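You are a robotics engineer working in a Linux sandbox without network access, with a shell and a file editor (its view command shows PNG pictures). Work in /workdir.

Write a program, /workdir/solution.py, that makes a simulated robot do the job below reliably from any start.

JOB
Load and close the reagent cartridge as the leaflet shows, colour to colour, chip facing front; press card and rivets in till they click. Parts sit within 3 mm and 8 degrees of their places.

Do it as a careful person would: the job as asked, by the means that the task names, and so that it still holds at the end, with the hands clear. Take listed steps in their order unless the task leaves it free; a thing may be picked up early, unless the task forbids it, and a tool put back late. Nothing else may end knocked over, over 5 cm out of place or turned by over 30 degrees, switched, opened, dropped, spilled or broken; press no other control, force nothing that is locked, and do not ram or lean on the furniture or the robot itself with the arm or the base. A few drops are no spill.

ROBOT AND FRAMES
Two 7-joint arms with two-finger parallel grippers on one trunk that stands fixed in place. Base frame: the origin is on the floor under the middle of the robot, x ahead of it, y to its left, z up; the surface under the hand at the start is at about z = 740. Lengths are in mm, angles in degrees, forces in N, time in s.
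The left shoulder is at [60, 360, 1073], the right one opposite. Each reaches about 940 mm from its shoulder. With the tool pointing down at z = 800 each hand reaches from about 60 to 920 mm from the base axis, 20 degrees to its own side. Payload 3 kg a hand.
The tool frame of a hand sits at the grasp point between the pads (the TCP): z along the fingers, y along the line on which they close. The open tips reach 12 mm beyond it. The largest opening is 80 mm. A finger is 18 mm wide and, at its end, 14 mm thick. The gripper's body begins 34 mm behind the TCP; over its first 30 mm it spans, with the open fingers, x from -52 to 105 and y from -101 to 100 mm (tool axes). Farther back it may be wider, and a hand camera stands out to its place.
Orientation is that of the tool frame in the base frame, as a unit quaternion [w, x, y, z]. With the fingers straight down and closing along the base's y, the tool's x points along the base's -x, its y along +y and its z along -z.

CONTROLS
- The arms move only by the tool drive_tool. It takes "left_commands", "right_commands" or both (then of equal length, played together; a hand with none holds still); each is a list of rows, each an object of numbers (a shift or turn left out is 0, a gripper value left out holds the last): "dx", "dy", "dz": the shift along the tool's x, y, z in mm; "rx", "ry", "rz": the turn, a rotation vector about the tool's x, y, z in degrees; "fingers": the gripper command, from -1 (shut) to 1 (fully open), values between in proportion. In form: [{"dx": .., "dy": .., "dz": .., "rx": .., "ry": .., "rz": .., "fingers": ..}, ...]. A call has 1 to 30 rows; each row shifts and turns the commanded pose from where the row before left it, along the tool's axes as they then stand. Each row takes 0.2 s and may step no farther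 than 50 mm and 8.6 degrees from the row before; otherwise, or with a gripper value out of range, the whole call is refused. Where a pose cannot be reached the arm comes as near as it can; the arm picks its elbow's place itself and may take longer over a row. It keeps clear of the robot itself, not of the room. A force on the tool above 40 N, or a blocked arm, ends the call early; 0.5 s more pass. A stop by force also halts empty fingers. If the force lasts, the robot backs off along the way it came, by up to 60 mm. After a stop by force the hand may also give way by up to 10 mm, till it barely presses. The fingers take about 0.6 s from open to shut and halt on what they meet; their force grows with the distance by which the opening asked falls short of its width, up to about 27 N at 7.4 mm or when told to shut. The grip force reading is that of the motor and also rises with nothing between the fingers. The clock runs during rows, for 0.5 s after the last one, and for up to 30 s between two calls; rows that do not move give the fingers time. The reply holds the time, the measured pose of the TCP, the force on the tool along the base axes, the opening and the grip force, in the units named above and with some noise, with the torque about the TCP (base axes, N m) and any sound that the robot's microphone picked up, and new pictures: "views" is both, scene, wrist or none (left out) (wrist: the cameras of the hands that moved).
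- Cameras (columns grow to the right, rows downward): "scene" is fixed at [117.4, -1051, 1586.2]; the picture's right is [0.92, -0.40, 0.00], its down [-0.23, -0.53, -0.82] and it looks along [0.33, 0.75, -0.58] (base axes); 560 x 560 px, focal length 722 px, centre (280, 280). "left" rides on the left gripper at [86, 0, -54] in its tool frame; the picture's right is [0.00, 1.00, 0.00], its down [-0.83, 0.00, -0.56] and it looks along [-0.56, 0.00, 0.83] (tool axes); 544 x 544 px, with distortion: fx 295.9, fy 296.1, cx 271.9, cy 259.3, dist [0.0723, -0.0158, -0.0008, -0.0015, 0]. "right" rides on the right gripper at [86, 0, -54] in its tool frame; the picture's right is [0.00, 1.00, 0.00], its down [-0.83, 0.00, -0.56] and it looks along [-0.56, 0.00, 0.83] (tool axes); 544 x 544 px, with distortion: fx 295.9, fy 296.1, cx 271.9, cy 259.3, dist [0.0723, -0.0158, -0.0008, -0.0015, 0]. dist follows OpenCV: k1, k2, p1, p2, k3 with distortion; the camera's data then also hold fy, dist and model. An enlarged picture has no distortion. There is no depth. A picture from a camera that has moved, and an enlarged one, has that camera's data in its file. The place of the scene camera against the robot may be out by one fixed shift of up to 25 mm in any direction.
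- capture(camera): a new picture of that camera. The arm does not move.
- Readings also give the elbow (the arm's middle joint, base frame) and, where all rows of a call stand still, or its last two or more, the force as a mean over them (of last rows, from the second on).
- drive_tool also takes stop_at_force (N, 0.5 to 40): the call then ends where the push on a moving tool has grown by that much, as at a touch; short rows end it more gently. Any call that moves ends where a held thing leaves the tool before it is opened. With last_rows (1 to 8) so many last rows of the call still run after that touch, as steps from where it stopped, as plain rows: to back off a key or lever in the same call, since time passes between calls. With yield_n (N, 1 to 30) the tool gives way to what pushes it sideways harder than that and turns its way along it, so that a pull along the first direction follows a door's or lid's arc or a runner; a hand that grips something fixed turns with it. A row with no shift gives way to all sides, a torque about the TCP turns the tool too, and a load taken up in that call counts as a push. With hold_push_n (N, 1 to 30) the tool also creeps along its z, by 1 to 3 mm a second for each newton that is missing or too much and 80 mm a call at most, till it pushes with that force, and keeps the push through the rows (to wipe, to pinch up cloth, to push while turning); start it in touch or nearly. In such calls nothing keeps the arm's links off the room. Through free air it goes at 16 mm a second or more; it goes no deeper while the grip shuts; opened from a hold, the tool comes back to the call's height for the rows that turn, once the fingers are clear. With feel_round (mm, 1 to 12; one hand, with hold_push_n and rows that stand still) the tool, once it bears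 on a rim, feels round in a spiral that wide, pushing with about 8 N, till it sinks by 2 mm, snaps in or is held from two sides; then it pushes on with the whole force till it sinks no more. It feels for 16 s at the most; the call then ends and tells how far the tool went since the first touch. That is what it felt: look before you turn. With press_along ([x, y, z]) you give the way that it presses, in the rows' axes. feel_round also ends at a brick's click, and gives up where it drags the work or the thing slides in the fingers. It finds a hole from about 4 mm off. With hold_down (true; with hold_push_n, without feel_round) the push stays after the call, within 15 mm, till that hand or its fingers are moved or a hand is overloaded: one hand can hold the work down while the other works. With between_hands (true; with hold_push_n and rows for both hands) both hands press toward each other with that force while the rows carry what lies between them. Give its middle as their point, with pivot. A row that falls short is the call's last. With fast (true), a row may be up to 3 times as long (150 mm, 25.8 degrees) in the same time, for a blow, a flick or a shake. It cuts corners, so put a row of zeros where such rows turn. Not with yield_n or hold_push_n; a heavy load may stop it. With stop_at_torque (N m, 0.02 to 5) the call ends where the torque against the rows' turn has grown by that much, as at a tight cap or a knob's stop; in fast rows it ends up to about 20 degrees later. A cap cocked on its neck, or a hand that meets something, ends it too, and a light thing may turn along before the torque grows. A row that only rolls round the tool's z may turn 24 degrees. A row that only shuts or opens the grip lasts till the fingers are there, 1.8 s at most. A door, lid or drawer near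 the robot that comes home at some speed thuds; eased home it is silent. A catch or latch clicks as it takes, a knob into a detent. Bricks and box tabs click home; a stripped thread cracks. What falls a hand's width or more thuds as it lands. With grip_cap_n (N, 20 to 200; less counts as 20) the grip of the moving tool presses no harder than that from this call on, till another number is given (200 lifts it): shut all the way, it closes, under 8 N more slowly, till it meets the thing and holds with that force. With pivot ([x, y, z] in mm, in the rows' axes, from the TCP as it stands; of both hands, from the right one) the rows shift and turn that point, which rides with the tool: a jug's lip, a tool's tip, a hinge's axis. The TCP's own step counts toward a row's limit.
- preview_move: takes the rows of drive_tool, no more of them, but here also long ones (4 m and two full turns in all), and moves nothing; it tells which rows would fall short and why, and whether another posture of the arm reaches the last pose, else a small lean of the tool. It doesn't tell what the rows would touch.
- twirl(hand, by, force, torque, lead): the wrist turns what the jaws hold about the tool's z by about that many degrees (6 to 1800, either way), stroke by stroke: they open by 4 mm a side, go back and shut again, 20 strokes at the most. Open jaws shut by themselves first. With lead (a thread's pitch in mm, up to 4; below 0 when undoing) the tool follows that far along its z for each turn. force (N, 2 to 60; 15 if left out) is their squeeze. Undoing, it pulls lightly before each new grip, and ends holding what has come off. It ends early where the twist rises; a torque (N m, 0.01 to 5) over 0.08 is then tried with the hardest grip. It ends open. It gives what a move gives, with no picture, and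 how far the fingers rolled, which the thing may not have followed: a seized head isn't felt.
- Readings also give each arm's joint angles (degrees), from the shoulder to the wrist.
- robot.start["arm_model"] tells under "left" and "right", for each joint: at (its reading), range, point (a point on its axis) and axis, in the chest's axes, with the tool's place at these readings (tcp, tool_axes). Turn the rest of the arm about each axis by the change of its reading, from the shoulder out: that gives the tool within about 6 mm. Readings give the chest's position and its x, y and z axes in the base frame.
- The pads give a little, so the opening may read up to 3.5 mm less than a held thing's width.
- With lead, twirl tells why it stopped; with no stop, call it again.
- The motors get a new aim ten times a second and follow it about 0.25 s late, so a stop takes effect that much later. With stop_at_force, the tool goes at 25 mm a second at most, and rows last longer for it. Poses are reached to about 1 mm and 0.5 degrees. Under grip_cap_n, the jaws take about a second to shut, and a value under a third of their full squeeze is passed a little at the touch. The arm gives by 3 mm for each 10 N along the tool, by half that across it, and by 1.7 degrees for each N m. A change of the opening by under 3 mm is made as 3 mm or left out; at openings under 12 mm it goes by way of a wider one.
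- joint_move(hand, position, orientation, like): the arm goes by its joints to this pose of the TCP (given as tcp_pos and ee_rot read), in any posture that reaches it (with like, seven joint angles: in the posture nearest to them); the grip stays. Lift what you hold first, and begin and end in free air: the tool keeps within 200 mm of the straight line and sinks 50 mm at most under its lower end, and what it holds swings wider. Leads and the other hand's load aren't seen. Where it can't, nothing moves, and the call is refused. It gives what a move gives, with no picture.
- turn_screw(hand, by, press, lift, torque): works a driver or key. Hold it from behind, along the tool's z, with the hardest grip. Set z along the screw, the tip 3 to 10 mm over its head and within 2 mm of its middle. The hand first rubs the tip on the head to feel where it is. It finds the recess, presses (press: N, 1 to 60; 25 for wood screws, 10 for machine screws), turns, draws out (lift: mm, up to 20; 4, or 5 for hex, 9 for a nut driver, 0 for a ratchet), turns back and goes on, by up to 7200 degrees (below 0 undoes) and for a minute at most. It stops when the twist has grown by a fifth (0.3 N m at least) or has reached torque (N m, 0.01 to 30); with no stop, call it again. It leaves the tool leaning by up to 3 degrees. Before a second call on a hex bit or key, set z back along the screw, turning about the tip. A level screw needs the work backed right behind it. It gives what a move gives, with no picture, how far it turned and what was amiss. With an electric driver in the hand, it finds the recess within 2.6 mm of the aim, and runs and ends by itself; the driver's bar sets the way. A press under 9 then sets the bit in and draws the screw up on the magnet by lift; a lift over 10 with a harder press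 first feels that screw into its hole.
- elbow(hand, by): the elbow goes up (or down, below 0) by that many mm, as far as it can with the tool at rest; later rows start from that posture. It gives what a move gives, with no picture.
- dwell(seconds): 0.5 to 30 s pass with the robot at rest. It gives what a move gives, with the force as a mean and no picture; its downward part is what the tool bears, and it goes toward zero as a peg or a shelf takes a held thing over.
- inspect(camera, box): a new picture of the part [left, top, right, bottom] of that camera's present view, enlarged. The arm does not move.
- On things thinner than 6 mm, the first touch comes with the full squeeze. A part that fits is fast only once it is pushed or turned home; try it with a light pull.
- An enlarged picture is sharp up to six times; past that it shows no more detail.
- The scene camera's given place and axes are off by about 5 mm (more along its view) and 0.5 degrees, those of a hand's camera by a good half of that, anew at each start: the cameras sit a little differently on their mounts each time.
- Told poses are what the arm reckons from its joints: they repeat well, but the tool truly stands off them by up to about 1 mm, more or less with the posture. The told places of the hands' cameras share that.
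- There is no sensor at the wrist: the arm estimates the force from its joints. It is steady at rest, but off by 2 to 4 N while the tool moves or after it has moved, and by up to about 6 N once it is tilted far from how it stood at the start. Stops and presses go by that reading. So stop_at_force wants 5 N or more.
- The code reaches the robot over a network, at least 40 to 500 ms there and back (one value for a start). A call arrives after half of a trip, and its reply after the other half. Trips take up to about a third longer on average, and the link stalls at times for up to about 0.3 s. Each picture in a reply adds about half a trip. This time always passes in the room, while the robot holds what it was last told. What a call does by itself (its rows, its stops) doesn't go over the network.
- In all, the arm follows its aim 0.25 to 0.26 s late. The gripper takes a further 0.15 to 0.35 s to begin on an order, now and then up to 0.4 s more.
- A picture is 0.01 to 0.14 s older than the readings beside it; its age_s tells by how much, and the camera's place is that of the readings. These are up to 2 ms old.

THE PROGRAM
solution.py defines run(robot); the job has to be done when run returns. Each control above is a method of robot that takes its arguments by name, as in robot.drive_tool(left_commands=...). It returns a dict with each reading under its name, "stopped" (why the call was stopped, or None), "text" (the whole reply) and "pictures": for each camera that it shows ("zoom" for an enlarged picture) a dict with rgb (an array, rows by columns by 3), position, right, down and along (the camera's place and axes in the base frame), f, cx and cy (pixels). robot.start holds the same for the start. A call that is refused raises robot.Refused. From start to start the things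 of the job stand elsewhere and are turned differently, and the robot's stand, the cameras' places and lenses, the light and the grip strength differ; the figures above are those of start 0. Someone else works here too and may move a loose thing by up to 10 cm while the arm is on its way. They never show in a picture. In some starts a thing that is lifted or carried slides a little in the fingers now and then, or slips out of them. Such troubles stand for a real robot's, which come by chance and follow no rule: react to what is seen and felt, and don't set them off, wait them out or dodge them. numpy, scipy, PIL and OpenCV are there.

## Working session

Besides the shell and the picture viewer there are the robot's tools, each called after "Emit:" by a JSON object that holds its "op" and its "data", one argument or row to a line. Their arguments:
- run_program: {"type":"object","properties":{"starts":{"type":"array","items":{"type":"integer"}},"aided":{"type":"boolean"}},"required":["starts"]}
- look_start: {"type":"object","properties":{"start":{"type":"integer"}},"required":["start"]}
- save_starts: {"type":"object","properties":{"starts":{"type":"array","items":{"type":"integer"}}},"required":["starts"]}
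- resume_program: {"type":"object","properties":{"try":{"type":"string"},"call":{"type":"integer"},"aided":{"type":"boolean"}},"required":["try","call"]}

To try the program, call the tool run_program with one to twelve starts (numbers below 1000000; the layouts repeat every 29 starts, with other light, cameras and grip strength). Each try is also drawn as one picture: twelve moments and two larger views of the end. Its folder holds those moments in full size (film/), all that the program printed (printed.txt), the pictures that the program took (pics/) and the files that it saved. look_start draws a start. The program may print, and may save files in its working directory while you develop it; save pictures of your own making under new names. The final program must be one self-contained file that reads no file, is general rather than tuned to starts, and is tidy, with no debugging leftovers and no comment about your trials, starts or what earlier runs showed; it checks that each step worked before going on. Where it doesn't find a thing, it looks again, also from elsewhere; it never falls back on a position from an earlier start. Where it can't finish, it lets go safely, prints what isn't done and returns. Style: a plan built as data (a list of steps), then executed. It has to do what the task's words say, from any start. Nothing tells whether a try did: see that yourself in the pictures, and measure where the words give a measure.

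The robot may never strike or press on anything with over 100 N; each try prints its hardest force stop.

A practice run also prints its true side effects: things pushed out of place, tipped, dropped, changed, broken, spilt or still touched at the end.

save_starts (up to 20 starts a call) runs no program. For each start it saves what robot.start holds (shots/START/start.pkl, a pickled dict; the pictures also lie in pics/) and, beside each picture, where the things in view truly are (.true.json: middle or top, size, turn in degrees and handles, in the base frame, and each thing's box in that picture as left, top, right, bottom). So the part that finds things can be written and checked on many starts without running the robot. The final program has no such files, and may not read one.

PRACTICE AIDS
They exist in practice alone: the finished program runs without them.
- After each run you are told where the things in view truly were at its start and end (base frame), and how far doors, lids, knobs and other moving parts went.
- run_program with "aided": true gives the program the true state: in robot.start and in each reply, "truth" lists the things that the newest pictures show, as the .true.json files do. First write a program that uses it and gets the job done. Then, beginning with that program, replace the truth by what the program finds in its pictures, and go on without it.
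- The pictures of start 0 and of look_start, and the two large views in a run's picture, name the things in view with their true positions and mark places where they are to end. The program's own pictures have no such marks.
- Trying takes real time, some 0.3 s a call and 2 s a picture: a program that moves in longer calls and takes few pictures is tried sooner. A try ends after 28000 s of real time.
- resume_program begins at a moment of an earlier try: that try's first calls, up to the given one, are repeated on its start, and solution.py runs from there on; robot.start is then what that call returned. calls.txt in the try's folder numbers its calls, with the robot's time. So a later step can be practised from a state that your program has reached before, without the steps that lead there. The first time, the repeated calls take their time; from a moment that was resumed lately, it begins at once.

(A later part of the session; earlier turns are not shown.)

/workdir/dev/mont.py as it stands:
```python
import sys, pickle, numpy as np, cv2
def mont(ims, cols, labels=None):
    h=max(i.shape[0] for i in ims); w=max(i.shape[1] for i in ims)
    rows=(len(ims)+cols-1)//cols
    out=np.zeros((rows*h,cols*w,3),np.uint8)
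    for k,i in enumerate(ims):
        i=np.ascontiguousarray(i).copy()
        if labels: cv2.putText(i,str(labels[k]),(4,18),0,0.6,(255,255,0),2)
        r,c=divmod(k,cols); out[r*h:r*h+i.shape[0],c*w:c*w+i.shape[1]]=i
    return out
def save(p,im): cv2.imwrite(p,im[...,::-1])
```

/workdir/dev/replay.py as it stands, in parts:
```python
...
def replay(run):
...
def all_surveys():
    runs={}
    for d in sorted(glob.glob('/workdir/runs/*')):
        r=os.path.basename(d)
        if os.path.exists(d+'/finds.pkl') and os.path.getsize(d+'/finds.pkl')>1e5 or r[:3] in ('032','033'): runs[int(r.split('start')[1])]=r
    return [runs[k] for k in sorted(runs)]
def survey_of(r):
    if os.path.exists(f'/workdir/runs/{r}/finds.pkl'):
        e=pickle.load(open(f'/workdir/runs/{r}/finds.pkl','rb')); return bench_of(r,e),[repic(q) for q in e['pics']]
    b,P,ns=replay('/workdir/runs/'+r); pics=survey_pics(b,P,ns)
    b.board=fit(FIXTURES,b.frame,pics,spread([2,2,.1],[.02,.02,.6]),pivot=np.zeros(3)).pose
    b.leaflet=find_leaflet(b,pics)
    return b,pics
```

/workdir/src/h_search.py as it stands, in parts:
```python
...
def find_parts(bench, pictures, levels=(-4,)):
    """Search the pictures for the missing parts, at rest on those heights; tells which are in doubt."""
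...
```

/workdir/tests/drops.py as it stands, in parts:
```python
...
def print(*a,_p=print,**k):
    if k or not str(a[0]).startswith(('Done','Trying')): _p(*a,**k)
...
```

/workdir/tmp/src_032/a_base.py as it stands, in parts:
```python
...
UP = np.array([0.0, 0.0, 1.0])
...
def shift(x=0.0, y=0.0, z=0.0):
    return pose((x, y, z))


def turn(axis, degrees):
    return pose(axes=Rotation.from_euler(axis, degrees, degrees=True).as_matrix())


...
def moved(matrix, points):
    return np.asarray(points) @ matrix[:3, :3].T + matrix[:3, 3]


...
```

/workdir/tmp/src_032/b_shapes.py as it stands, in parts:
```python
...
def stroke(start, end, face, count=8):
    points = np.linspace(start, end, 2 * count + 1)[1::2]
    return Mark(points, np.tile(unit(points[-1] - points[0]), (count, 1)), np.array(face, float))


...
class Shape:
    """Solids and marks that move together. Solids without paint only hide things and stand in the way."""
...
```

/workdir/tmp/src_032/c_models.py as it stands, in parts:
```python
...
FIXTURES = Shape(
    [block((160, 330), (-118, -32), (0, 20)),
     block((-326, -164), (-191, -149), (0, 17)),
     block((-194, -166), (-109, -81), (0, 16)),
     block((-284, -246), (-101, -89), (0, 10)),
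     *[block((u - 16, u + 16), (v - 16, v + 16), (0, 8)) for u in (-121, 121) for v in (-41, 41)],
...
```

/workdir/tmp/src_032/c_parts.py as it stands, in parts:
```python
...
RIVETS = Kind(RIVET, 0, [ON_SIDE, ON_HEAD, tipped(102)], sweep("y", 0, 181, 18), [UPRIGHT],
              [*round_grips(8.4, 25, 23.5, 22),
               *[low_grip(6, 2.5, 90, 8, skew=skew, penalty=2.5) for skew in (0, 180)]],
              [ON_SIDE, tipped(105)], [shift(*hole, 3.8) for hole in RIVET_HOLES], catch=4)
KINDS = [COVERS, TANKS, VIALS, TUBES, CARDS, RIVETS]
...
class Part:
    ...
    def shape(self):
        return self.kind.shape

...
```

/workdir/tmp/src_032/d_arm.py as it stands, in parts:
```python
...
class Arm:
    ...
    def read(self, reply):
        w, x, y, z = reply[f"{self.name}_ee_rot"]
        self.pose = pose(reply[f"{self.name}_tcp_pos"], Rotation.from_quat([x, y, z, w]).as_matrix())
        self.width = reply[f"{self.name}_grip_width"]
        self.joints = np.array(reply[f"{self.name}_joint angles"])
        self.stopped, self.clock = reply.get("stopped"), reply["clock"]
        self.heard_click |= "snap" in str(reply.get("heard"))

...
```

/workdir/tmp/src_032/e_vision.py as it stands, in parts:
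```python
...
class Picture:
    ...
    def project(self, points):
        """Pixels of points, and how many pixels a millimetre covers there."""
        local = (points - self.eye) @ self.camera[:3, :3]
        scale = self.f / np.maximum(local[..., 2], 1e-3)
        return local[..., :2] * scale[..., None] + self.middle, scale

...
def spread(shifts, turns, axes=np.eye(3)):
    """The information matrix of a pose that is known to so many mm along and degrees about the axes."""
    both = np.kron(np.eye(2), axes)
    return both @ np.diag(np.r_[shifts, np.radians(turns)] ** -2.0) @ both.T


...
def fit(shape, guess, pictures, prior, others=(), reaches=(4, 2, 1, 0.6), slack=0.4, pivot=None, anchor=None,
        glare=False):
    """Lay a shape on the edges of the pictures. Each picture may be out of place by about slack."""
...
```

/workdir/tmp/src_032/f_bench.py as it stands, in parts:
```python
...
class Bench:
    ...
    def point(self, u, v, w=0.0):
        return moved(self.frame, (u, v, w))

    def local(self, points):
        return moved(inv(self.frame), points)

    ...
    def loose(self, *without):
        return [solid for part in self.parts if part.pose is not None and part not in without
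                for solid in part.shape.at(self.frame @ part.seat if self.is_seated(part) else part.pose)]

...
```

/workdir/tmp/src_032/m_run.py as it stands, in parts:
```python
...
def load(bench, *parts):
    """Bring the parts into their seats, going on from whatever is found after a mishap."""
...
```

```bash
cd /workdir && cat dev/lib.py | head -60; cat tmp/a1010.py; cat dev/sub.py; python3 - <<'E'
import pickle
R=pickle.load(open('/workdir/tmp/ranks.pkl','rb'))
print(len(R)); r=R[0]; print(r[0],type(r[1]),type(r[2]),type(r[3]),r[4]); print(list(r[2])[:3] if isinstance(r[2],dict) else r[2][0])
E
```

```text
"exec the src files into this namespace, with offline helpers"
import sys,glob,pickle,time,os,json
sys.path.insert(0,'/workdir/dev')
from mont import mont,save
for _f in sorted(glob.glob('/workdir/src/*.py')): exec(compile(open(_f).read(),_f,'exec'))
np.set_printoptions(precision=2,suppress=True,linewidth=170)
class FakeRobot:
    class Refused(Exception): pass
    def __init__(s,start): s.start=start
def start_of(n): return FakeRobot(pickle.load(open(f'/workdir/shots/{n}/start.pkl','rb')))
def show(pic,items=(),k=1,gamma=.7,flip=True):
    im=(255*(pic.rgb/255.)**gamma).astype('u1')
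    if k!=1: im=cv2.resize(im,None,fx=k,fy=k,interpolation=cv2.INTER_CUBIC)
    for it in items:
        pts,col=it if isinstance(it,tuple) else (it,(255,0,0))
        for q in (pic.project(pts)[0]+.5)*k-.5:
            if abs(q).max()<1e4: cv2.circle(im,(int(round(q[0]*16)),int(round(q[1]*16))),16,col,-1,cv2.LINE_AA,4)
    return np.ascontiguousarray(im[::-1,::-1]) if flip else im
def load_log(s):
    "bench + pictures of the newest collect run of that start"
    f=sorted(glob.glob(f'/workdir/runs/*_start{s}/log.pkl'))[-1]; D=pickle.load(open(f,'rb'))
    b=Bench(FakeRobot(D['start']),[]); b.frame=D['frame']; P={}
    for e in D['log']:
        a=[a for a in b.arms if a.name==e['arm']][0]; a.width=e['width']
        p=Picture(e['data'],a); p.truth=e['truth']; P.setdefault(e['tag'],[]).append(p)
    return b,P
def load_cal(s):
    b,P=load_log(s); b.frame,b.leaflet,C=pickle.load(open(f'/workdir/tmp/cal{s}.pkl','rb'))
    for a,c in zip(b.arms,C): a.correction=c
    b.board=b.frame
    return b,P
def truths(b,P):
    T={}
    for k in P:
        for p in P[k]:
            tr=p.truth
            if isinstance(tr,dict): tr=tr.get('things',tr)
            for t in tr or []:
                if 'centre' in t and 'shirt' not in t['name']: T[(t['name'],tuple(np.round(np.array(t['centre'])/3)))]=t
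    return list(T.values())
def crops(pics,c,r=45,items=(),n=6,size=300,others=()):
    out=[]
    for p in pics:
        if not p.shows(np.array(c,float),10): continue
        q,sc=p.project(np.array(c,float)); k=size/(2*r*sc); M=np.array([[k,0,size/2-k*q[0]],[0,k,size/2-k*q[1]]])
        im=cv2.warpAffine((255*(p.rgb/255.)**.65).astype('u1'),M,(size,size),flags=cv2.INTER_CUBIC)
        for sh,T in items:
            for x in p.project(p.outline(sh,T,list(others))[0])[0]@M[:,:2].T+M[:,2]: cv2.circle(im,(int(x[0]*16),int(x[1]*16)),13,(255,0,0),-1,cv2.LINE_AA,4)
        out.append(im[::-1,::-1])
    return (out+[np.zeros((size,size,3),'u1')]*n)[:n]
def plan_view(b,pics,k=1.3):
    "ortho mosaic of the bench with the believed parts"
    us,vs=np.arange(-520,520,1/k),np.arange(170,-300,-1/k); pts=moved(b.frame,np.stack(np.meshgrid(us,vs,[0.]),-1)[:,:,0]); im=np.zeros(pts.shape,'u1'); best=np.full(pts.shape[:2],1e9)
    for p in pics:
        d=norm(pts-p.eye,axis=2)+1e9*~p.shows(pts); m=d<best; best[m]=d[m]; im[m]=sample((255*(p.rgb/255.)**.65).astype('u1'),p.project(pts)[0])[m]
    for p in b.parts:
        if p.pose is None: continue
        for s in p.shape.at(p.pose):
            q=(b.local(s.corners)[:,:2]*[1,-1]+[520,170])*k; cv2.polylines(im,[cv2.convexHull(q.astype('i4'))],True,(255,0,0),1)
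    return im
exec(open('/workdir/dev/lib.py').read())
from PIL import Image
run='runs/033_start1010'
b=Bench(start_of(1010),make_parts())
L,R=b.arms
def P(n,arm,w=80):
    f=glob.glob(f'{run}/pics/{n:03d}_zoom.png')[0]; d=json.load(open(f[:-3]+'json')); d['rgb']=np.array(Image.open(f).convert('RGB')); arm.width=w
    return Picture(d,arm)
if not os.path.exists('tmp/c1010.pkl'):
    b.frame=match_rings(P(9,R))[1]
    b.frame,a=calibrate(R,CARTRIDGE,b.frame,[P(n,R) for n in (9,11,14)],P(3,R,50)); print(a)
    fl,a=calibrate(L,CARTRIDGE,b.frame,[P(n,L) for n in (24,26,29)],P(17,L,50)); print(a, inv(b.frame)@fl)
    pics=[P(n,L) for n in (32,34,37,39,42,44,47,49,52,54)]+[P(n,R) for n in (59,62,64,67,69,72,74,77)]
    for p in pics: print(b.local(p.tool[:3,3]))
    b.board=fit(FIXTURES,b.frame,pics,spread([2,2,.1],[.02,.02,.6]),pivot=np.zeros(3)).pose
    pickle.dump((b.frame,b.board,L.correction,R.correction),open('tmp/c1010.pkl','wb'))
b.frame,b.board,L.correction,R.correction=pickle.load(open('tmp/c1010.pkl','rb'))
print(b.frame, inv(b.frame)@b.board)
if __name__=='__main__':
  ims=[]
  for n,a in ((494,R),(506,R),(517,R),(528,L),(539,L),(549,L)):
    p=P(n,a,22)
    edge=np.array([(u,v,17) for u in np.arange(-326,-163.9,1) for v in (-191,-149)]+[(-164,v,17) for v in np.arange(-191,-149)]+[(u,-191,0) for u in np.arange(-326,-163.9,1)])
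    ims.append(show(p,[(moved(b.board,edge),(255,0,0))],k=.8,flip=False))
    tip=np.concatenate([moved(p.tool@m,FINGER[0].corners) for m in finger_poses(21.8)])
    print(n,'finger max v',moved(inv(b.board),tip)[:,1].max(),'tip z',moved(inv(b.board),tip)[:,2].min()-HOVER)
  save(mont(ims,3),'tmp/s.png') if 0 else Image.fromarray(np.vstack([np.hstack(ims[:3]),np.hstack(ims[3:])])).save('tmp/s.png')
def sub(f,a,b):
    f='/workdir/src/'+f if '/' not in f else f
    s=open(f).read(); assert s.count(a)==1,(f,a,s.count(a)); open(f,'w').write(s.replace(a,b))
def swap(f,start,end,new):
    "replace from the text start up to (not including) the text end; end None = to the end of the file"
    f='/workdir/src/'+f; s=open(f).read(); assert s.count(start)==1,(f,start,s.count(start)); i=s.index(start); j=len(s) if end is None else s.index(end,i+1)
    open(f,'w').write(s[:i]+new+s[j:])
50
025_start3 <class 'list'> <class 'list'> <class 'list'> []
[[-1.79115791e-01 -9.83827762e-01  6.84239954e-04  6.20451745e+02]
 [ 9.83804548e-01 -1.79116280e-01 -6.78012492e-03  3.05060344e+02]
 [ 6.79303365e-03 -5.41269061e-04  9.99976781e-01  7.48288277e+02]
 [ 0.00000000e+00  0.00000000e+00  0.00000000e+00  1.00000000e+00]]
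```

```bash
cd /workdir && cat src/b_shapes.py | sed -n 1,190p; sed -n 1,60p src/c_parts.py
```

```text
# ---------------------------------------------------------------- shapes

def circle(count):
    turns = np.linspace(0, 2 * np.pi, count, endpoint=False)
    return np.c_[np.cos(turns), np.sin(turns), np.zeros(count)]


FACINGS = np.r_[circle(16), [UP, -UP]]


class Solid:
    """A convex body, given by its corners."""

    def __init__(self, corners, paint=None, axes=np.eye(3)):
        self.corners, self.paint, self.axes = corners, paint, axes
        self.low, self.high = corners.min(0), corners.max(0)
        self.centre = (self.low + self.high) / 2
        self.radius = norm(self.high - self.centre)

    def at(self, matrix):
        return Solid(moved(matrix, self.corners), self.paint, matrix[:3, :3] @ self.axes)

    def bounds(self, normals):
        return normals, (self.corners @ normals.T).max(0)

    @cached_property
    def faces(self):
        return self.bounds(FACINGS @ self.axes.T)

    @cached_property
    def roof(self):
        """The faces that bound the body and all the space under it."""
        normals = np.r_[FACINGS @ self.axes.T, [UP]]
        normals = np.r_[normals[normals[:, 2] > 0.01], normals * [1, 1, 0]]
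        normals = unit(normals[norm(normals, axis=1) > 0.1])
        return self.bounds(np.unique(normals.round(3), axis=0))

    def clearance(self, points):
        """How far points stay from the body when they come straight from above."""
        normals, offsets = self.roof
        return (points @ normals.T - offsets).max(-1)

    def top(self, places):
        """The body's height over places (x, y); far below the floor beside it."""
        normals, offsets = self.roof
        return ((offsets - places @ normals[:, :2].T) / np.maximum(normals[:, 2], 1e-9)).min(-1)

    def hides(self, points, eye, shrink=0.3):
        """Whether the body lies between each point and the eye."""
        normals, offsets = self.faces
        outside = points @ normals.T - offsets + shrink
        rate = (eye - points) @ normals.T
        cut = -outside / np.where(abs(rate) < 1e-9, 1e-9, rate)
        enter = np.where(rate <= -1e-9, cut, 0).max(1)
        return enter < np.where(rate > -1e-9, cut, 1).min(1)

    def silhouette(self, eye, spacing):
        """Points of the outline seen from the eye, and the outward normals there."""
        rays = self.corners - eye
        ahead = unit(self.centre - eye)
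        side = unit(np.cross(ahead, [0.8, 0.6, 0.01]))
        flat = rays @ np.c_[side, np.cross(ahead, side)] / np.maximum(rays @ ahead, 1)[:, None]
        ring = rays[cv2.convexHull(flat.astype("f4"), returnPoints=False)[:, 0]]
        onward = np.roll(ring, -1, axis=0)
        lengths = np.linalg.norm(np.cross(onward - ring, unit(ring)), axis=1) + 1e-6
        ends = np.cumsum(lengths)
        places = np.arange(spacing / 2, ends[-1], spacing)
        edge = np.searchsorted(ends, places)
        share = ((ends[edge] - places) / lengths[edge])[:, None]
        points = eye + share * ring[edge] + (1 - share) * onward[edge]
        return points, unit(np.cross(onward, ring))[edge]

    def skin(self, spacing):
        """Points spread over the surface."""
        local = self.corners @ self.axes
        lines = [np.linspace(a, b, int(np.ceil((b - a) / spacing)) + 1) for a, b in zip(local.min(0), local.max(0))]
        points = np.array(list(itertools.product(*lines))) @ self.axes.T
        normals, offsets = self.faces
        for _ in range(2):
            excess = points @ normals.T - offsets
            points = points - np.maximum(excess.max(1), 0)[:, None] * normals[excess.argmax(1)]
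        return points[(points @ normals.T - offsets).max(1) > -0.3 * spacing]


def block(x, y, z, paint=None, rounding=0.0):
    signs = np.array(list(itertools.product((-1, 1), repeat=3)))
    core = np.array(list(itertools.product(x, y, z)), float) - rounding * signs
    bulges = unit(np.array(list(itertools.product((0, 1, 2), repeat=3)))[1:]) if rounding else np.zeros((1, 3))
    return Solid((core[:, None] + rounding * signs[:, None] * bulges).reshape(-1, 3), paint)


def skin(solids, spacing):
    """Points about that far apart on the outside of the solids."""
    points = np.concatenate([solid.skin(spacing) for solid in solids])
    for solid in solids:
        normals, offsets = solid.faces
        points = points[(points @ normals.T - offsets).max(1) > -0.3 * spacing]
    return points[np.unique(np.floor(points / (0.6 * spacing)), axis=0, return_index=True)[1]]


def turned(profile, paint=None, x=0.0, y=0.0):
    """A body of revolution about an upright axis; the profile lists (radius, height)."""
    return Solid(np.concatenate([radius * circle(32) + [x, y, z] for radius, z in profile]), paint)


@dataclass
class Mark:
    """A line on a face. It shows where its face looks at the eye and its wall does not."""
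    points: np.ndarray
    tangents: np.ndarray
    face: np.ndarray
    walls: np.ndarray = None


def ring(x, y, z, radius, hole=False):
    spokes = circle(int(np.clip(4 * radius, 16, 40)))
    return Mark(radius * spokes + [x, y, z], np.cross(UP, spokes), UP, -spokes if hole else None)


def stroke(start, end, face, count=8):
    points = np.linspace(start, end, 2 * count + 1)[1::2]
    return Mark(points, np.tile(unit(points[-1] - points[0]), (count, 1)), np.array(face, float))


def hidden(points, eye, solids):
    """Whether any of the solids lies between each point and the eye."""
    covered = np.zeros(len(points), bool)
    if len(points) and solids:
        middle = points.mean(0)
        sight = unit(eye - middle)
        offsets = np.array([solid.centre for solid in solids]) - middle
        aside = norm(offsets - np.maximum(offsets @ sight, 0)[:, None] * sight, axis=1)
        spread = norm(points - middle, axis=1).max()
        for solid, distance in zip(solids, aside):
            if distance < solid.radius + spread:
                covered |= solid.hides(points, eye)
    return covered


@dataclass(eq=False)
class Shape:
    """Solids and marks that move together. Solids without paint only hide things and stand in the way."""
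    solids: list
    marks: list = field(default_factory=list)
    spacing: float = 2.0

    def at(self, matrix):
        return [solid.at(matrix) for solid in self.solids]

    @cached_property
    def corners(self):
        return np.concatenate([solid.corners for solid in self.solids])

    @cached_property
    def centre(self):
        return (self.corners.min(0) + self.corners.max(0)) / 2

    @cached_property
    def radius(self):
        return norm(self.corners - self.centre, axis=1).max()

    @cached_property
    def skin(self):
        return skin(self.solids, max(3, self.radius / 10))

    def outline(self, matrix, eye, spacing=None):
        """The edges seen from the eye: points, their normals across the line of sight, and the solid of each."""
        eye = moved(inv(matrix), eye)
        pieces = []
        for index, solid in enumerate(self.solids):
            if solid.paint:
                points, normals = solid.silhouette(eye, spacing or self.spacing)
                seen = ~hidden(points, eye, self.solids[:index] + self.solids[index + 1:])
                pieces.append(np.c_[points, normals, np.full(len(points), index)][seen])
        lines = [np.zeros((0, 7))]
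        for mark in self.marks:
            sight = unit(eye - mark.points)
            seen = sight @ mark.face > 0.25
            if mark.walls is not None:
                seen &= (sight * mark.walls).sum(1) < 0
            lines.append(np.c_[mark.points, unit(np.cross(mark.tangents, sight)), np.full(len(sight), -1)][seen])
        lines = np.concatenate(lines)
        lines = lines[~hidden(lines[:, :3] + 0.5 * unit(eye - lines[:, :3]), eye, self.solids)]
        edges = np.concatenate(pieces + [lines[::int(np.ceil((spacing or self.spacing) / self.spacing))]])
        return moved(matrix, edges[:, :3]), edges[:, 3:6] @ matrix[:3, :3].T, edges[:, 6].astype(int)


# ---------------------------------------------------------------- the parts

@dataclass(eq=False)
class Grip:
    """How the hand sits on a part."""
    tool: np.ndarray     # in the part's axes
    width: float
    penalty: float = 0.0


def grip(width, height, lean=0, out=0.0, across=0.0, skew=0, spin=0, penalty=0.0):
    """The pads' middle at that height and so far off the part's axis, the hand leaning from the axis toward x."""
    middle = turn("z", spin) @ shift(out, across, height)
    return Grip(middle @ turn("y", lean) @ FINGERS_DOWN @ turn("z", skew) @ shift(z=-3), width, penalty)


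def low_grip(width, height, lean, depth, **more):
    """A grip from above on a lying part, the fingertips staying just short of that far below its axis."""
    tilt = np.radians(lean)
    return grip(width, height, lean, max(1.5 + 9 * (abs(np.cos(tilt)) + abs(np.sin(tilt))) - depth, 0), **more)


def round_grips(radius, length, top, side):
    """Grips on the cap of a round part, standing or lying, and clumsier ones that free it from a tight place."""
    width, depths = 2 * radius, ((radius - 0.5, 1.5), (radius - 4, 3))
    along = ((side - 2, 90), (side + 4, 90), (0.6 * length, 90), (side, 70), (side + 2, 100), (side - 5, 110))
    return [grip(width, top), grip(width, top + 3, penalty=1),
            *[grip(width, top + 2, lean, skew=skew, penalty=1.5) for lean in (20, 40) for skew in (0, 180)],
            *[low_grip(width, side, lean, radius - 0.3) for lean in (60, 70)],
            low_grip(width, side, 48, radius - 0.3, skew=180, penalty=0.9),
            *[low_grip(width, height, lean, depth, skew=skew, penalty=penalty)
              for depth, penalty in depths for skew in (0, 180) for height, lean in along],
            *[low_grip(length, length / 2, 90, depth, across=across, skew=skew, penalty=penalty + 0.5)
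              for depth, penalty in depths for across in (-4, 0, 4) for skew in (90, -90)],
            grip(width, length - 14, 150, 3.5, penalty=1)]


def tipped(degrees):
    return turn("y", -degrees)


def sweep(axis, *span):
    return [turn(axis, degrees) for degrees in range(*span)]


UPRIGHT, ON_SIDE, ON_EDGE, ON_HEAD = np.eye(4), tipped(90), turn("x", 90), tipped(180)
END_FOR_END = [UPRIGHT, ON_HEAD]


@dataclass(eq=False)
class Kind:
    """What parts of one sort share."""
    shape: Shape
    symmetry: int        # the least turn about its own axis, in degrees, that leaves it alike; 0 if it is round
    rests: list          # the attitudes in which it is searched for, the likelier first
    leans: list          # the attitudes in which it may come to lean or stick after a fall
    lookalikes: list     # turns about its middle that leave its outline much the same
    grips: list
```

```bash
cd /workdir && mkdir -p tmp/snap && cp src/*.py tmp/snap/ && cat > tmp/resurvey.py <<'E'
exec(open('/workdir/dev/replay.py').read())
cv2.setNumThreads(1)
R=pickle.load(open('/workdir/tmp/ranks.pkl','rb'))
for run,rec,poses,Q,doubt in R:
    b,pics=survey_of(run); t=time.time()
    for p in b.parts: p.pose=None; p.trace=None
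    db=find_parts(b,pics)
    msg=[]
    for k in KINDS:
        old=[(p.name,b.local(moved(M,p.shape.centre))) for p,M in zip(b.parts,poses) if p.kind is k and M is not None]
        new=[(p.name,b.local(p.middle)) for p in b.parts if p.kind is k and p.pose is not None]
        same=lambda a,c: norm(a[1]-c[1])<3 and (k is RIVETS or a[0]==c[0])
        msg+=[('LOST',a[0],a[1].round().tolist()) for a in old if not any(same(a,c) for c in new)]
        msg+=[('NEW',a[0],a[1].round().tolist()) for a in new if not any(same(a,c) for c in old)]
    print(run,round(time.time()-t),msg,'missing',[p.name for p in b.parts if p.pose is None],'doubt',[p.name for p in db],doubt,flush=True)
E
OMP_NUM_THREADS=1 OPENBLAS_NUM_THREADS=1 nohup python3 tmp/resurvey.py > tmp/resurvey.log 2>&1 &
sleep 45; cat tmp/resurvey.log; sed -n 60,160p src/c_parts.py; cat runs/033_start1010/printed.txt | head -40
```

```text
025_start3 23 [] missing [] doubt [] []
    grips: list
    stances: list        # the attitudes in which it may be set down on the way; from a slanting one it topples
    holders: list = ()   # the holes and stands, in bench axes, that hold it upright
    step: int = 2        # how finely pictures are searched for it
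    catch: float = 0.0   # how far above its seat the catch begins, if it clicks in


COVERS = Kind(COVER, 360, [UPRIGHT], sweep("x", -48, 49, 8) + sweep("y", -16, 17, 4), [UPRIGHT, turn("z", 180)],
              [*[grip(14, 15, out=4, skew=skew) for skew in (0, 180)],
               *[grip(52, 15, out=18.5, skew=skew, penalty=1) for skew in (90, -90)]], [], step=6)
TANKS = Kind(TANK, 180, [UPRIGHT, ON_SIDE, ON_EDGE], sweep("x", 0, 91, 13) + sweep("y", 12, 91, 13),
             sweep("x", 0, 360, 90),
             [grip(56, 45), grip(56, 42, 60, 2), grip(56, 42, 70, 2), grip(56, 14, 150, 3, penalty=1),
              *[grip(56, 46, lean, skew=skew, penalty=1.5) for lean in (20, 40) for skew in (0, 180)],
              *[grip(28, 45, out=out, spin=90, penalty=2) for out in (-15, 0, 15)],
              *[grip(28, 45, lean, 10, skew=skew, spin=90, penalty=2.5) for lean in (20, 40) for skew in (0, 180)],
              *[grip(28, height, lean, 21, skew=skew, spin=90, penalty=3)
                for height, lean in ((48, 25), (48, 45), (48, 65), (7, 120), (7, 145)) for skew in (0, 180)],
              *[grip(56, height, lean, 8, skew=skew, penalty=1.5) for skew in (0, 180)
                for height, lean in ((12, 90), (28, 90), (43, 90), (35, 70), (20, 110), (12, 120))],
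              *[grip(55, 27.5, 90, 8, across, skew, penalty=2) for across in (-14, 0, 14) for skew in (90, -90)],
              *[grip(28, height, 90, 17, skew=skew, spin=90, penalty=2) for height in (14, 41) for skew in (0, 180)],
              *[grip(28, 42, lean, 16, spin=90) for lean in (60, 70)]],
             [UPRIGHT, ON_SIDE, ON_EDGE, tipped(100)], step=3)
VIALS = Kind(VIAL, 0, [UPRIGHT, tipped(88.5)], sweep("y", 0, 181, 12), END_FOR_END, round_grips(9, 55, 46, 45),
             [UPRIGHT, tipped(88.5)], [shift(*hole, 2) for hole in VIAL_HOLES])
TUBES = Kind(TUBE, 0, [UPRIGHT, tipped(88.5)], sweep("y", 0, 181, 12), END_FOR_END, round_grips(6.6, 45, 39, 38),
             [UPRIGHT, tipped(88.5)], [shift(*TUBE_STAND, 2)])
CARDS = Kind(CARD, 360, [ON_EDGE, ON_SIDE, UPRIGHT],
             sweep("y", 15, 90, 15) + [lean @ edge for lean in sweep("x", 0, 91, 15) for edge in (UPRIGHT, ON_SIDE)],
             [a @ b for a in sweep("y", 0, 360, 90) for b in (UPRIGHT, turn("z", 180))],
             [*[grip(4, 31, lean, lean / 5, skew=skew, penalty=abs(lean) / 20)
                for lean in (0, 35, -35) for skew in (0, 180)],
              *[grip(4, 5, 180, skew=skew, penalty=1) for skew in (0, 180)],
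              *[low_grip(30, height, lean, 2.5, skew=skew, spin=spin, penalty=penalty)
                for height, lean, skew, penalty in ((32, 59, 0, 0), (30, 70, 0, 1), (32, 42, 180, 1),
                                                    (35.5, 42, 180, 2), (4, 121, 180, 2), (4, 132, 0, 2),
                                                    (20, 65, 0, 2), (16, 115, 180, 2))
                for spin in (90, -90)],
              *[low_grip(30 + 6 * (skew % 180 > 0), 18, 90, 2.5, skew=skew, spin=spin, penalty=1.5)
                for skew in range(0, 360, 90) for spin in (90, -90)],
              *[grip(4, height, lean, out, skew=skew, spin=spin, penalty=2)
                for height, lean, out in ((33, 48, 12), (28, 65, 11), (18, 90, 11), (18, 90, 17))
                for skew in (0, 180) for spin in (0, 180)]],
             [UPRIGHT, ON_EDGE, inv(ON_EDGE), ON_SIDE, inv(ON_SIDE), *(raised(turn("x", -14), 11) @ END_FOR_END)],
             [shift(*CARD_STAND)], catch=4.5)
RIVETS = Kind(RIVET, 0, [ON_SIDE, ON_HEAD, tipped(102)], sweep("y", 0, 181, 18), [UPRIGHT],
              [*round_grips(8.4, 25, 23.5, 22),
               *[low_grip(6, 2.5, 90, 8, skew=skew, penalty=2.5) for skew in (0, 180)]],
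              [ON_SIDE, tipped(105)], [shift(*hole, 3.8) for hole in RIVET_HOLES], catch=4)
KINDS = [COVERS, TANKS, VIALS, TUBES, CARDS, RIVETS]

CAP_COLOURS = {"red": (204, 63, 50), "orange": (205, 117, 46), "yellow": (210, 184, 65), "green": (50, 140, 72),
               "blue": (44, 99, 165), "purple": (126, 86, 176), "pink": (227, 142, 167), "brown": (112, 75, 42),
               "teal": (33, 135, 131), "black": (32, 36, 35), "cream": (215, 207, 180)}
CAP_TINTS = {"red": (1.0, 0.28, 0.23), "orange": (1.14, 0.66, 0.23), "yellow": (1.12, 0.98, 0.23),
             "green": (0.26, 0.76, 0.43), "blue": (0.23, 0.54, 0.94), "purple": (0.57, 0.35, 0.88),
             "pink": (1.1, 0.67, 0.86), "brown": (0.63, 0.42, 0.22)}


@dataclass(eq=False)
class Part:
    """One part: where it belongs (bench axes), and where it is as far as that is known (base axes)."""
    name: str
    kind: Kind
    seat: np.ndarray
    colour: str = None
    pose: np.ndarray = None
    trace: np.ndarray = None     # the pose that it had when it was last lost
    clicked: bool = False
    dragged: int = 0
    mishaps: list = field(default_factory=list)      # the arm and the grip of each move that went wrong

    @property
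    def shape(self):
        return self.kind.shape

    @property
    def middle(self):
        return moved(self.pose, self.shape.centre)

    def lose(self):
        if self.pose is not None:
            self.trace, self.pose = self.pose, None


def make_parts():
    return [*[Part(f"{colour} tank", TANKS, shift(*bay, 4.7), colour) for colour, bay in BAYS.items()],
            *[Part(f"{colour} vial", VIALS, shift(*well, 4.7), colour) for colour, well in WELLS.items()],
            Part("chip card", CARDS, shift(*SLOT, 20)),
            Part("library tube", TUBES, shift(*SOCKET, 15)),
            Part("cover", COVERS, shift(z=61)),
            *[Part(f"{corner} rivet", RIVETS, shift(*post, 52.5)) for corner, post in POSTS.items()]]
Done: find the cartridge.
Done: find the parts.
Done: clear the space behind the cartridge.
Done: load the tanks.
Done: load the back row of vials.
Done: load the front row of vials.
Done: press in the card and load the tube.
Done: check the load.
Done: put on the cover.
Trying again: the back left rivet has shifted.
Trying again: the fingers met something on their way to the back right rivet.
Trying again: the fingers met something on their way to the back right rivet.
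Trying again: the fingers met something on their way to the back right rivet.
Trying again: the fingers met something on their way to the back right rivet.
Trying again: the fingers met something on their way to the back right rivet.
Trying again: the fingers met something on their way to the back right rivet.
Done: press in the rivets.
Done: check the cover and the rivets.
Done: take the hands away.
```

```bash
cd /workdir && cat > tmp/mat_test.py <<'E'
exec(open('/workdir/dev/replay.py').read())
cv2.setNumThreads(1)
def top_edges(solid):
    (left, front, _), (right, back, top) = solid.low, solid.high
    corners = [(left, front, top), (right, front, top), (right, back, top), (left, back, top)]
    return [stroke(a, b, UP, int(norm(np.subtract(a, b)) / 4)) for a, b in zip(corners, corners[1:] + corners[:1])]
RK=Shape(FIXTURES.solids, FIXTURES.marks+[m for s in FIXTURES.solids[:2] for m in top_edges(s)])
RACKS=np.array([(-245,-150,16),(245,-75,20)])
rng=np.random.default_rng(0)
for run in all_surveys()[int(sys.argv[1])::int(sys.argv[2])]:
    b,pics=survey_of(run)
    poses=[r for r in pickle.load(open('/workdir/tmp/ranks.pkl','rb')) if r[0]==run][0][2]
    for p,M in zip(b.parts,poses): p.pose=M
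    use=[]
    for r in RACKS:
        use+=sorted(pics,key=lambda p:norm(p.project(b.point(*r))[0]-p.size/2))[:2]
    prior=spread([4,4,.1],[.02,.02,1]); loose=b.loose(); out=[]
    base=fit(RK,b.board,use,prior,loose,pivot=np.zeros(3)); whole=fit(RK,b.board,pics,spread([2,2,.1],[.02,.02,.6]),pivot=np.zeros(3))
    err=lambda M,N=b.board: norm(moved(M,RACKS)-moved(N,RACKS),axis=1).max()
    d=rng.uniform(-1,1,3)*[9,9,1.8]; B=b.board@shift(d[0],d[1])@turn('z',d[2]); t=time.time()
    F=[fit(RK,B@shift(u,v)@turn('z',y),use,prior,loose,(6,3,1.5,.7),pivot=np.zeros(3)) for u,v,y in itertools.product((0,-8,8),(0,-8,8),(-1,1))]
    F.sort(key=lambda f:-f.quality); wrong=[f.quality for f in F if err(f.pose,base.pose)>1.5]
    print(run,'base q %.2f found %s err %.2f | whole err %.2f, 4 vs whole %.2f | multi q %.2f err %.2f good %d wrong %.2f t %.1f'%(base.quality,base.found,err(base.pose),err(whole.pose),err(whole.pose,base.pose),F[0].quality,err(F[0].pose,base.pose),len(F)-len(wrong),max(wrong,default=0),time.time()-t),flush=True)
E
OMP_NUM_THREADS=1 OPENBLAS_NUM_THREADS=1 timeout 560 python3 tmp/mat_test.py 0 2; cat tmp/resurvey.log
```

```text
025_start3 base q 0.76 found [0.87 0.8  0.74 0.84] err 0.45 | whole err 0.37, 4 vs whole 0.16 | multi q 0.77 err 0.02 good 3 wrong 0.51 t 1.1
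025_start12 base q 0.78 found [0.88 0.83 0.76 0.87] err 0.46 | whole err 0.24, 4 vs whole 0.24 | multi q 0.79 err 0.02 good 3 wrong 0.41 t 1.1
027_start15 base q 0.80 found [0.89 0.85 0.79 0.89] err 0.31 | whole err 0.27, 4 vs whole 0.17 | multi q 0.81 err 0.02 good 2 wrong 0.54 t 1.1
029_start19 base q 0.68 found [0.8  0.78 0.6  0.77] err 0.56 | whole err 0.55, 4 vs whole 0.41 | multi q 0.69 err 0.01 good 1 wrong 0.45 t 1.1
025_start22 base q 0.84 found [0.94 0.91 0.83 0.9 ] err 0.26 | whole err 0.24, 4 vs whole 0.27 | multi q 0.84 err 0.01 good 2 wrong 0.53 t 1.2
028_start25 base q 0.75 found [0.83 0.78 0.75 0.85] err 0.51 | whole err 0.25, 4 vs whole 0.48 | multi q 0.76 err 0.01 good 4 wrong 0.51 t 1.2
026_start27 base q 0.69 found [0.7  0.59 0.75 0.82] err 0.62 | whole err 0.52, 4 vs whole 0.47 | multi q 0.70 err 0.01 good 2 wrong 0.52 t 1.2
030_start31 base q 0.79 found [0.91 0.89 0.77 0.85] err 0.24 | whole err 0.14, 4 vs whole 0.25 | multi q 0.80 err 0.02 good 2 wrong 0.46 t 1.1
027_start34 base q 0.80 found [0.92 0.89 0.77 0.87] err 0.38 | whole err 0.36, 4 vs whole 0.06 | multi q 0.81 err 0.01 good 2 wrong 0.41 t 1.1
029_start37 base q 0.81 found [0.82 0.86 0.86 0.86] err 0.45 | whole err 0.07, 4 vs whole 0.46 | multi q 0.81 err 0.02 good 2 wrong 0.49 t 1.1
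028_start39 base q 0.77 found [0.87 0.83 0.73 0.85] err 0.62 | whole err 0.46, 4 vs whole 0.32 | multi q 0.77 err 0.01 good 2 wrong 0.52 t 1.1
030_start41 base q 0.80 found [0.91 0.82 0.78 0.88] err 0.57 | whole err 0.23, 4 vs whole 0.43 | multi q 0.81 err 0.02 good 4 wrong 0.55 t 1.1
027_start45 base q 0.68 found [0.83 0.79 0.65 0.68] err 0.37 | whole err 0.27, 4 vs whole 0.21 | multi q 0.69 err 0.01 good 1 wrong 0.45 t 1.1
028_start52 base q 0.75 found [0.86 0.82 0.7  0.85] err 0.49 | whole err 0.58, 4 vs whole 0.11 | multi q 0.76 err 0.02 good 2 wrong 0.52 t 1.1
030_start61 base q 0.77 found [0.87 0.77 0.75 0.88] err 0.27 | whole err 0.27, 4 vs whole 0.18 | multi q 0.77 err 0.03 good 3 wrong 0.49 t 1.1
030_start66 base q 0.81 found [0.82 0.87 0.86 0.87] err 0.23 | whole err 0.13, 4 vs whole 0.22 | multi q 0.82 err 0.01 good 4 wrong 0.45 t 1.1
031_start77 base q 0.84 found [0.95 0.94 0.81 0.9 ] err 0.26 | whole err 0.17, 4 vs whole 0.27 | multi q 0.84 err 0.01 good 3 wrong 0.51 t 1.1
031_start90 base q 0.78 found [0.9  0.85 0.73 0.85] err 0.42 | whole err 0.41, 4 vs whole 0.22 | multi q 0.78 err 0.02 good 2 wrong 0.47 t 1.1
031_start103 base q 0.81 found [0.9  0.84 0.85 0.85] err 0.41 | whole err 0.33, 4 vs whole 0.20 | multi q 0.82 err 0.02 good 4 wrong 0.56 t 1.1
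032_start1000 base q 0.79 found [0.86 0.81 0.8  0.88] err 0.47 | whole err 0.32, 4 vs whole 0.34 | multi q 0.79 err 0.02 good 3 wrong 0.40 t 1.0
032_start1002 base q 0.78 found [0.89 0.85 0.77 0.83] err 0.22 | whole err 0.30, 4 vs whole 0.20 | multi q 0.79 err 0.01 good 2 wrong 0.42 t 1.1
032_start1004 base q 0.72 found [0.87 0.83 0.63 0.81] err 0.59 | whole err 0.54, 4 vs whole 0.23 | multi q 0.73 err 0.01 good 4 wrong 0.51 t 1.1
033_start1006 base q 0.82 found [0.91 0.86 0.8  0.91] err 0.33 | whole err 0.22, 4 vs whole 0.18 | multi q 0.82 err 0.02 good 3 wrong 0.50 t 1.1
033_start1008 base q 0.78 found [0.91 0.87 0.72 0.88] err 0.32 | whole err 0.33, 4 vs whole 0.09 | multi q 0.79 err 0.03 good 2 wrong 0.52 t 1.0
033_start1010 base q 0.83 found [0.91 0.88 0.83 0.9 ] err 0.29 | whole err 0.21, 4 vs whole 0.29 | multi q 0.83 err 0.02 good 3 wrong 0.55 t 1.0
025_start3 23 [] missing [] doubt [] []
025_start6 25 [] missing [] doubt [] []
025_start12 26 [] missing [] doubt ['library tube'] ['library tube']
025_start13 27 [] missing [] doubt ['cream tank'] ['cream tank']
027_start15 26 [] missing [] doubt [] []
025_start17 26 [] missing [] doubt ['back right rivet'] ['back right rivet']
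029_start19 28 [('NEW', 'back left rivet', [-372.0, -43.0, 0.0])] missing [] doubt ['cream tank', 'back left rivet', 'back right rivet'] ['cream tank', 'front right rivet']
025_start21 22 [] missing [] doubt ['front right rivet'] ['front right rivet']
025_start22 19 [] missing [] doubt [] []
027_start24 24 [] missing [] doubt [] []
028_start25 28 [] missing [] doubt [] []
025_start26 22 [] missing [] doubt [] []
```

```bash
cd /workdir && cat > tmp/mat_test2.py <<'E'
src=open('/workdir/tmp/mat_test.py').read().split('for run in')[0]; exec(src)
for run in all_surveys()[1::4]:
    b,pics=survey_of(run); use=[]
    for r in RACKS: use+=sorted(pics,key=lambda p:norm(p.project(b.point(*r))[0]-p.size/2))[:2]
    prior=spread([4,4,.1],[.02,.02,1])
    print(run,*[fit(S,b.board,use,prior,pivot=np.zeros(3)).found for S in (FIXTURES,RK)],flush=True)
E
OMP_NUM_THREADS=1 OPENBLAS_NUM_THREADS=1 timeout 560 python3 tmp/mat_test2.py; cat tmp/a1010b.py tmp/a1010c.py
```

```text
025_start6 [0.96 0.93 0.9  0.95] [0.85 0.8  0.82 0.88]
025_start17 [0.94 0.92 0.81 0.9 ] [0.91 0.87 0.75 0.88]
027_start24 [0.9  0.89 0.83 0.87] [0.86 0.77 0.68 0.88]
029_start30 [0.96 0.93 0.83 0.92] [0.86 0.8  0.79 0.91]
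026_start36 [0.64 0.82 0.9  0.9 ] [0.82 0.8  0.83 0.86]
030_start40 [0.95 0.91 0.93 0.93] [0.92 0.89 0.84 0.89]
030_start48 [0.95 0.94 0.84 0.89] [0.87 0.83 0.76 0.88]
027_start65 [0.95 0.93 0.89 0.87] [0.89 0.83 0.78 0.85]
029_start86 [0.8  0.88 0.79 0.85] [0.82 0.83 0.79 0.86]
031_start115 [0.76 0.86 0.73 0.74] [0.83 0.87 0.74 0.71]
032_start1003 [0.9  0.89 0.8  0.89] [0.91 0.87 0.75 0.89]
033_start1007 [0.82 0.8  0.89 0.87] [0.91 0.91 0.82 0.84]
033_start1011 [0.82 0.75 0.74 0.81] [0.88 0.83 0.67 0.83]
__name__='x'
exec(open('/workdir/tmp/a1010.py').read())
ns=sorted(int(os.path.basename(f)[:3]) for f in glob.glob(run+'/pics/*_zoom.png'))
BOTH=Shape(FIXTURES.solids[:3]+CARTRIDGE.solids,FIXTURES.marks+CARTRIDGE.marks)
RACKS=Shape(FIXTURES.solids[:3]+[block((-340,340),(-224.8,84),(-8,0))],FIXTURES.marks)
for n in ns:
    if n<30: continue
    best=None
    for a in (L,R):
        p=P(n,a,25)
        for nm,sh in (('racks',RACKS),('cart',CARTRIDGE)):
            r=fit(sh,b.board,[p],spread([4,4,.1],[.02,.02,.05]),reaches=(7,4,2,1),slack=.01,pivot=np.zeros(3))
            if r.shown[0]>.05 and (best is None or r.found[0]>best[0]): best=(r.found[0],a.name,nm,(inv(b.board)@r.pose)[:2,3],r.shown[0])
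    print(n,b.local(p.tool[:3,3]).round(),best and ('%.2f'%best[0],*best[1:4],'%.2f'%best[4]))
__name__='x'
exec(open('/workdir/tmp/a1010.py').read())
L.frame=R.frame=b.frame
ims=[]
for n0,n,k in ((97,104,0),(114,121,1),(133,140,2)):
    part=b.parts[k]; best=None
    for g in (TANKS.grips[0],*[g for g in TANKS.grips if g.width==28][:3]):
        p=P(n,L,g.width-1)
        m=Move(0,part,L,g,None,b.frame@part.seat,True,held=g.tool)
        h=measure_grip(m,p)
        if h is not None: best=(g,h,p,m); break
    g,h,p,m=best; m.held=h
    F=measure_seat(b,m,p)
    print(n,g.width,'grip dev',(inv(g.tool)@h)[:3,3],rotation_vector((inv(g.tool)@h)[:3,:3]),'seat',(inv(b.frame@part.seat)@F@part.seat)[:3,3], heading((inv(b.frame)@F)[:3,0]))
    ims.append(show(p,[(p.outline(TANK,p.tool@inv(h),[])[0],(255,0,0)),(p.outline(CARTRIDGE,F,TANK.at(p.tool@inv(h))+b.loose())[0],(0,255,0))],k=.8))
    part.pose=b.frame@part.seat
ims+=[show(P(n,L),k=.8) for n in (111,130,147)]
Image.fromarray(np.vstack([np.hstack(ims[:3]),np.hstack(ims[3:])])).save('tmp/s2.png')
```

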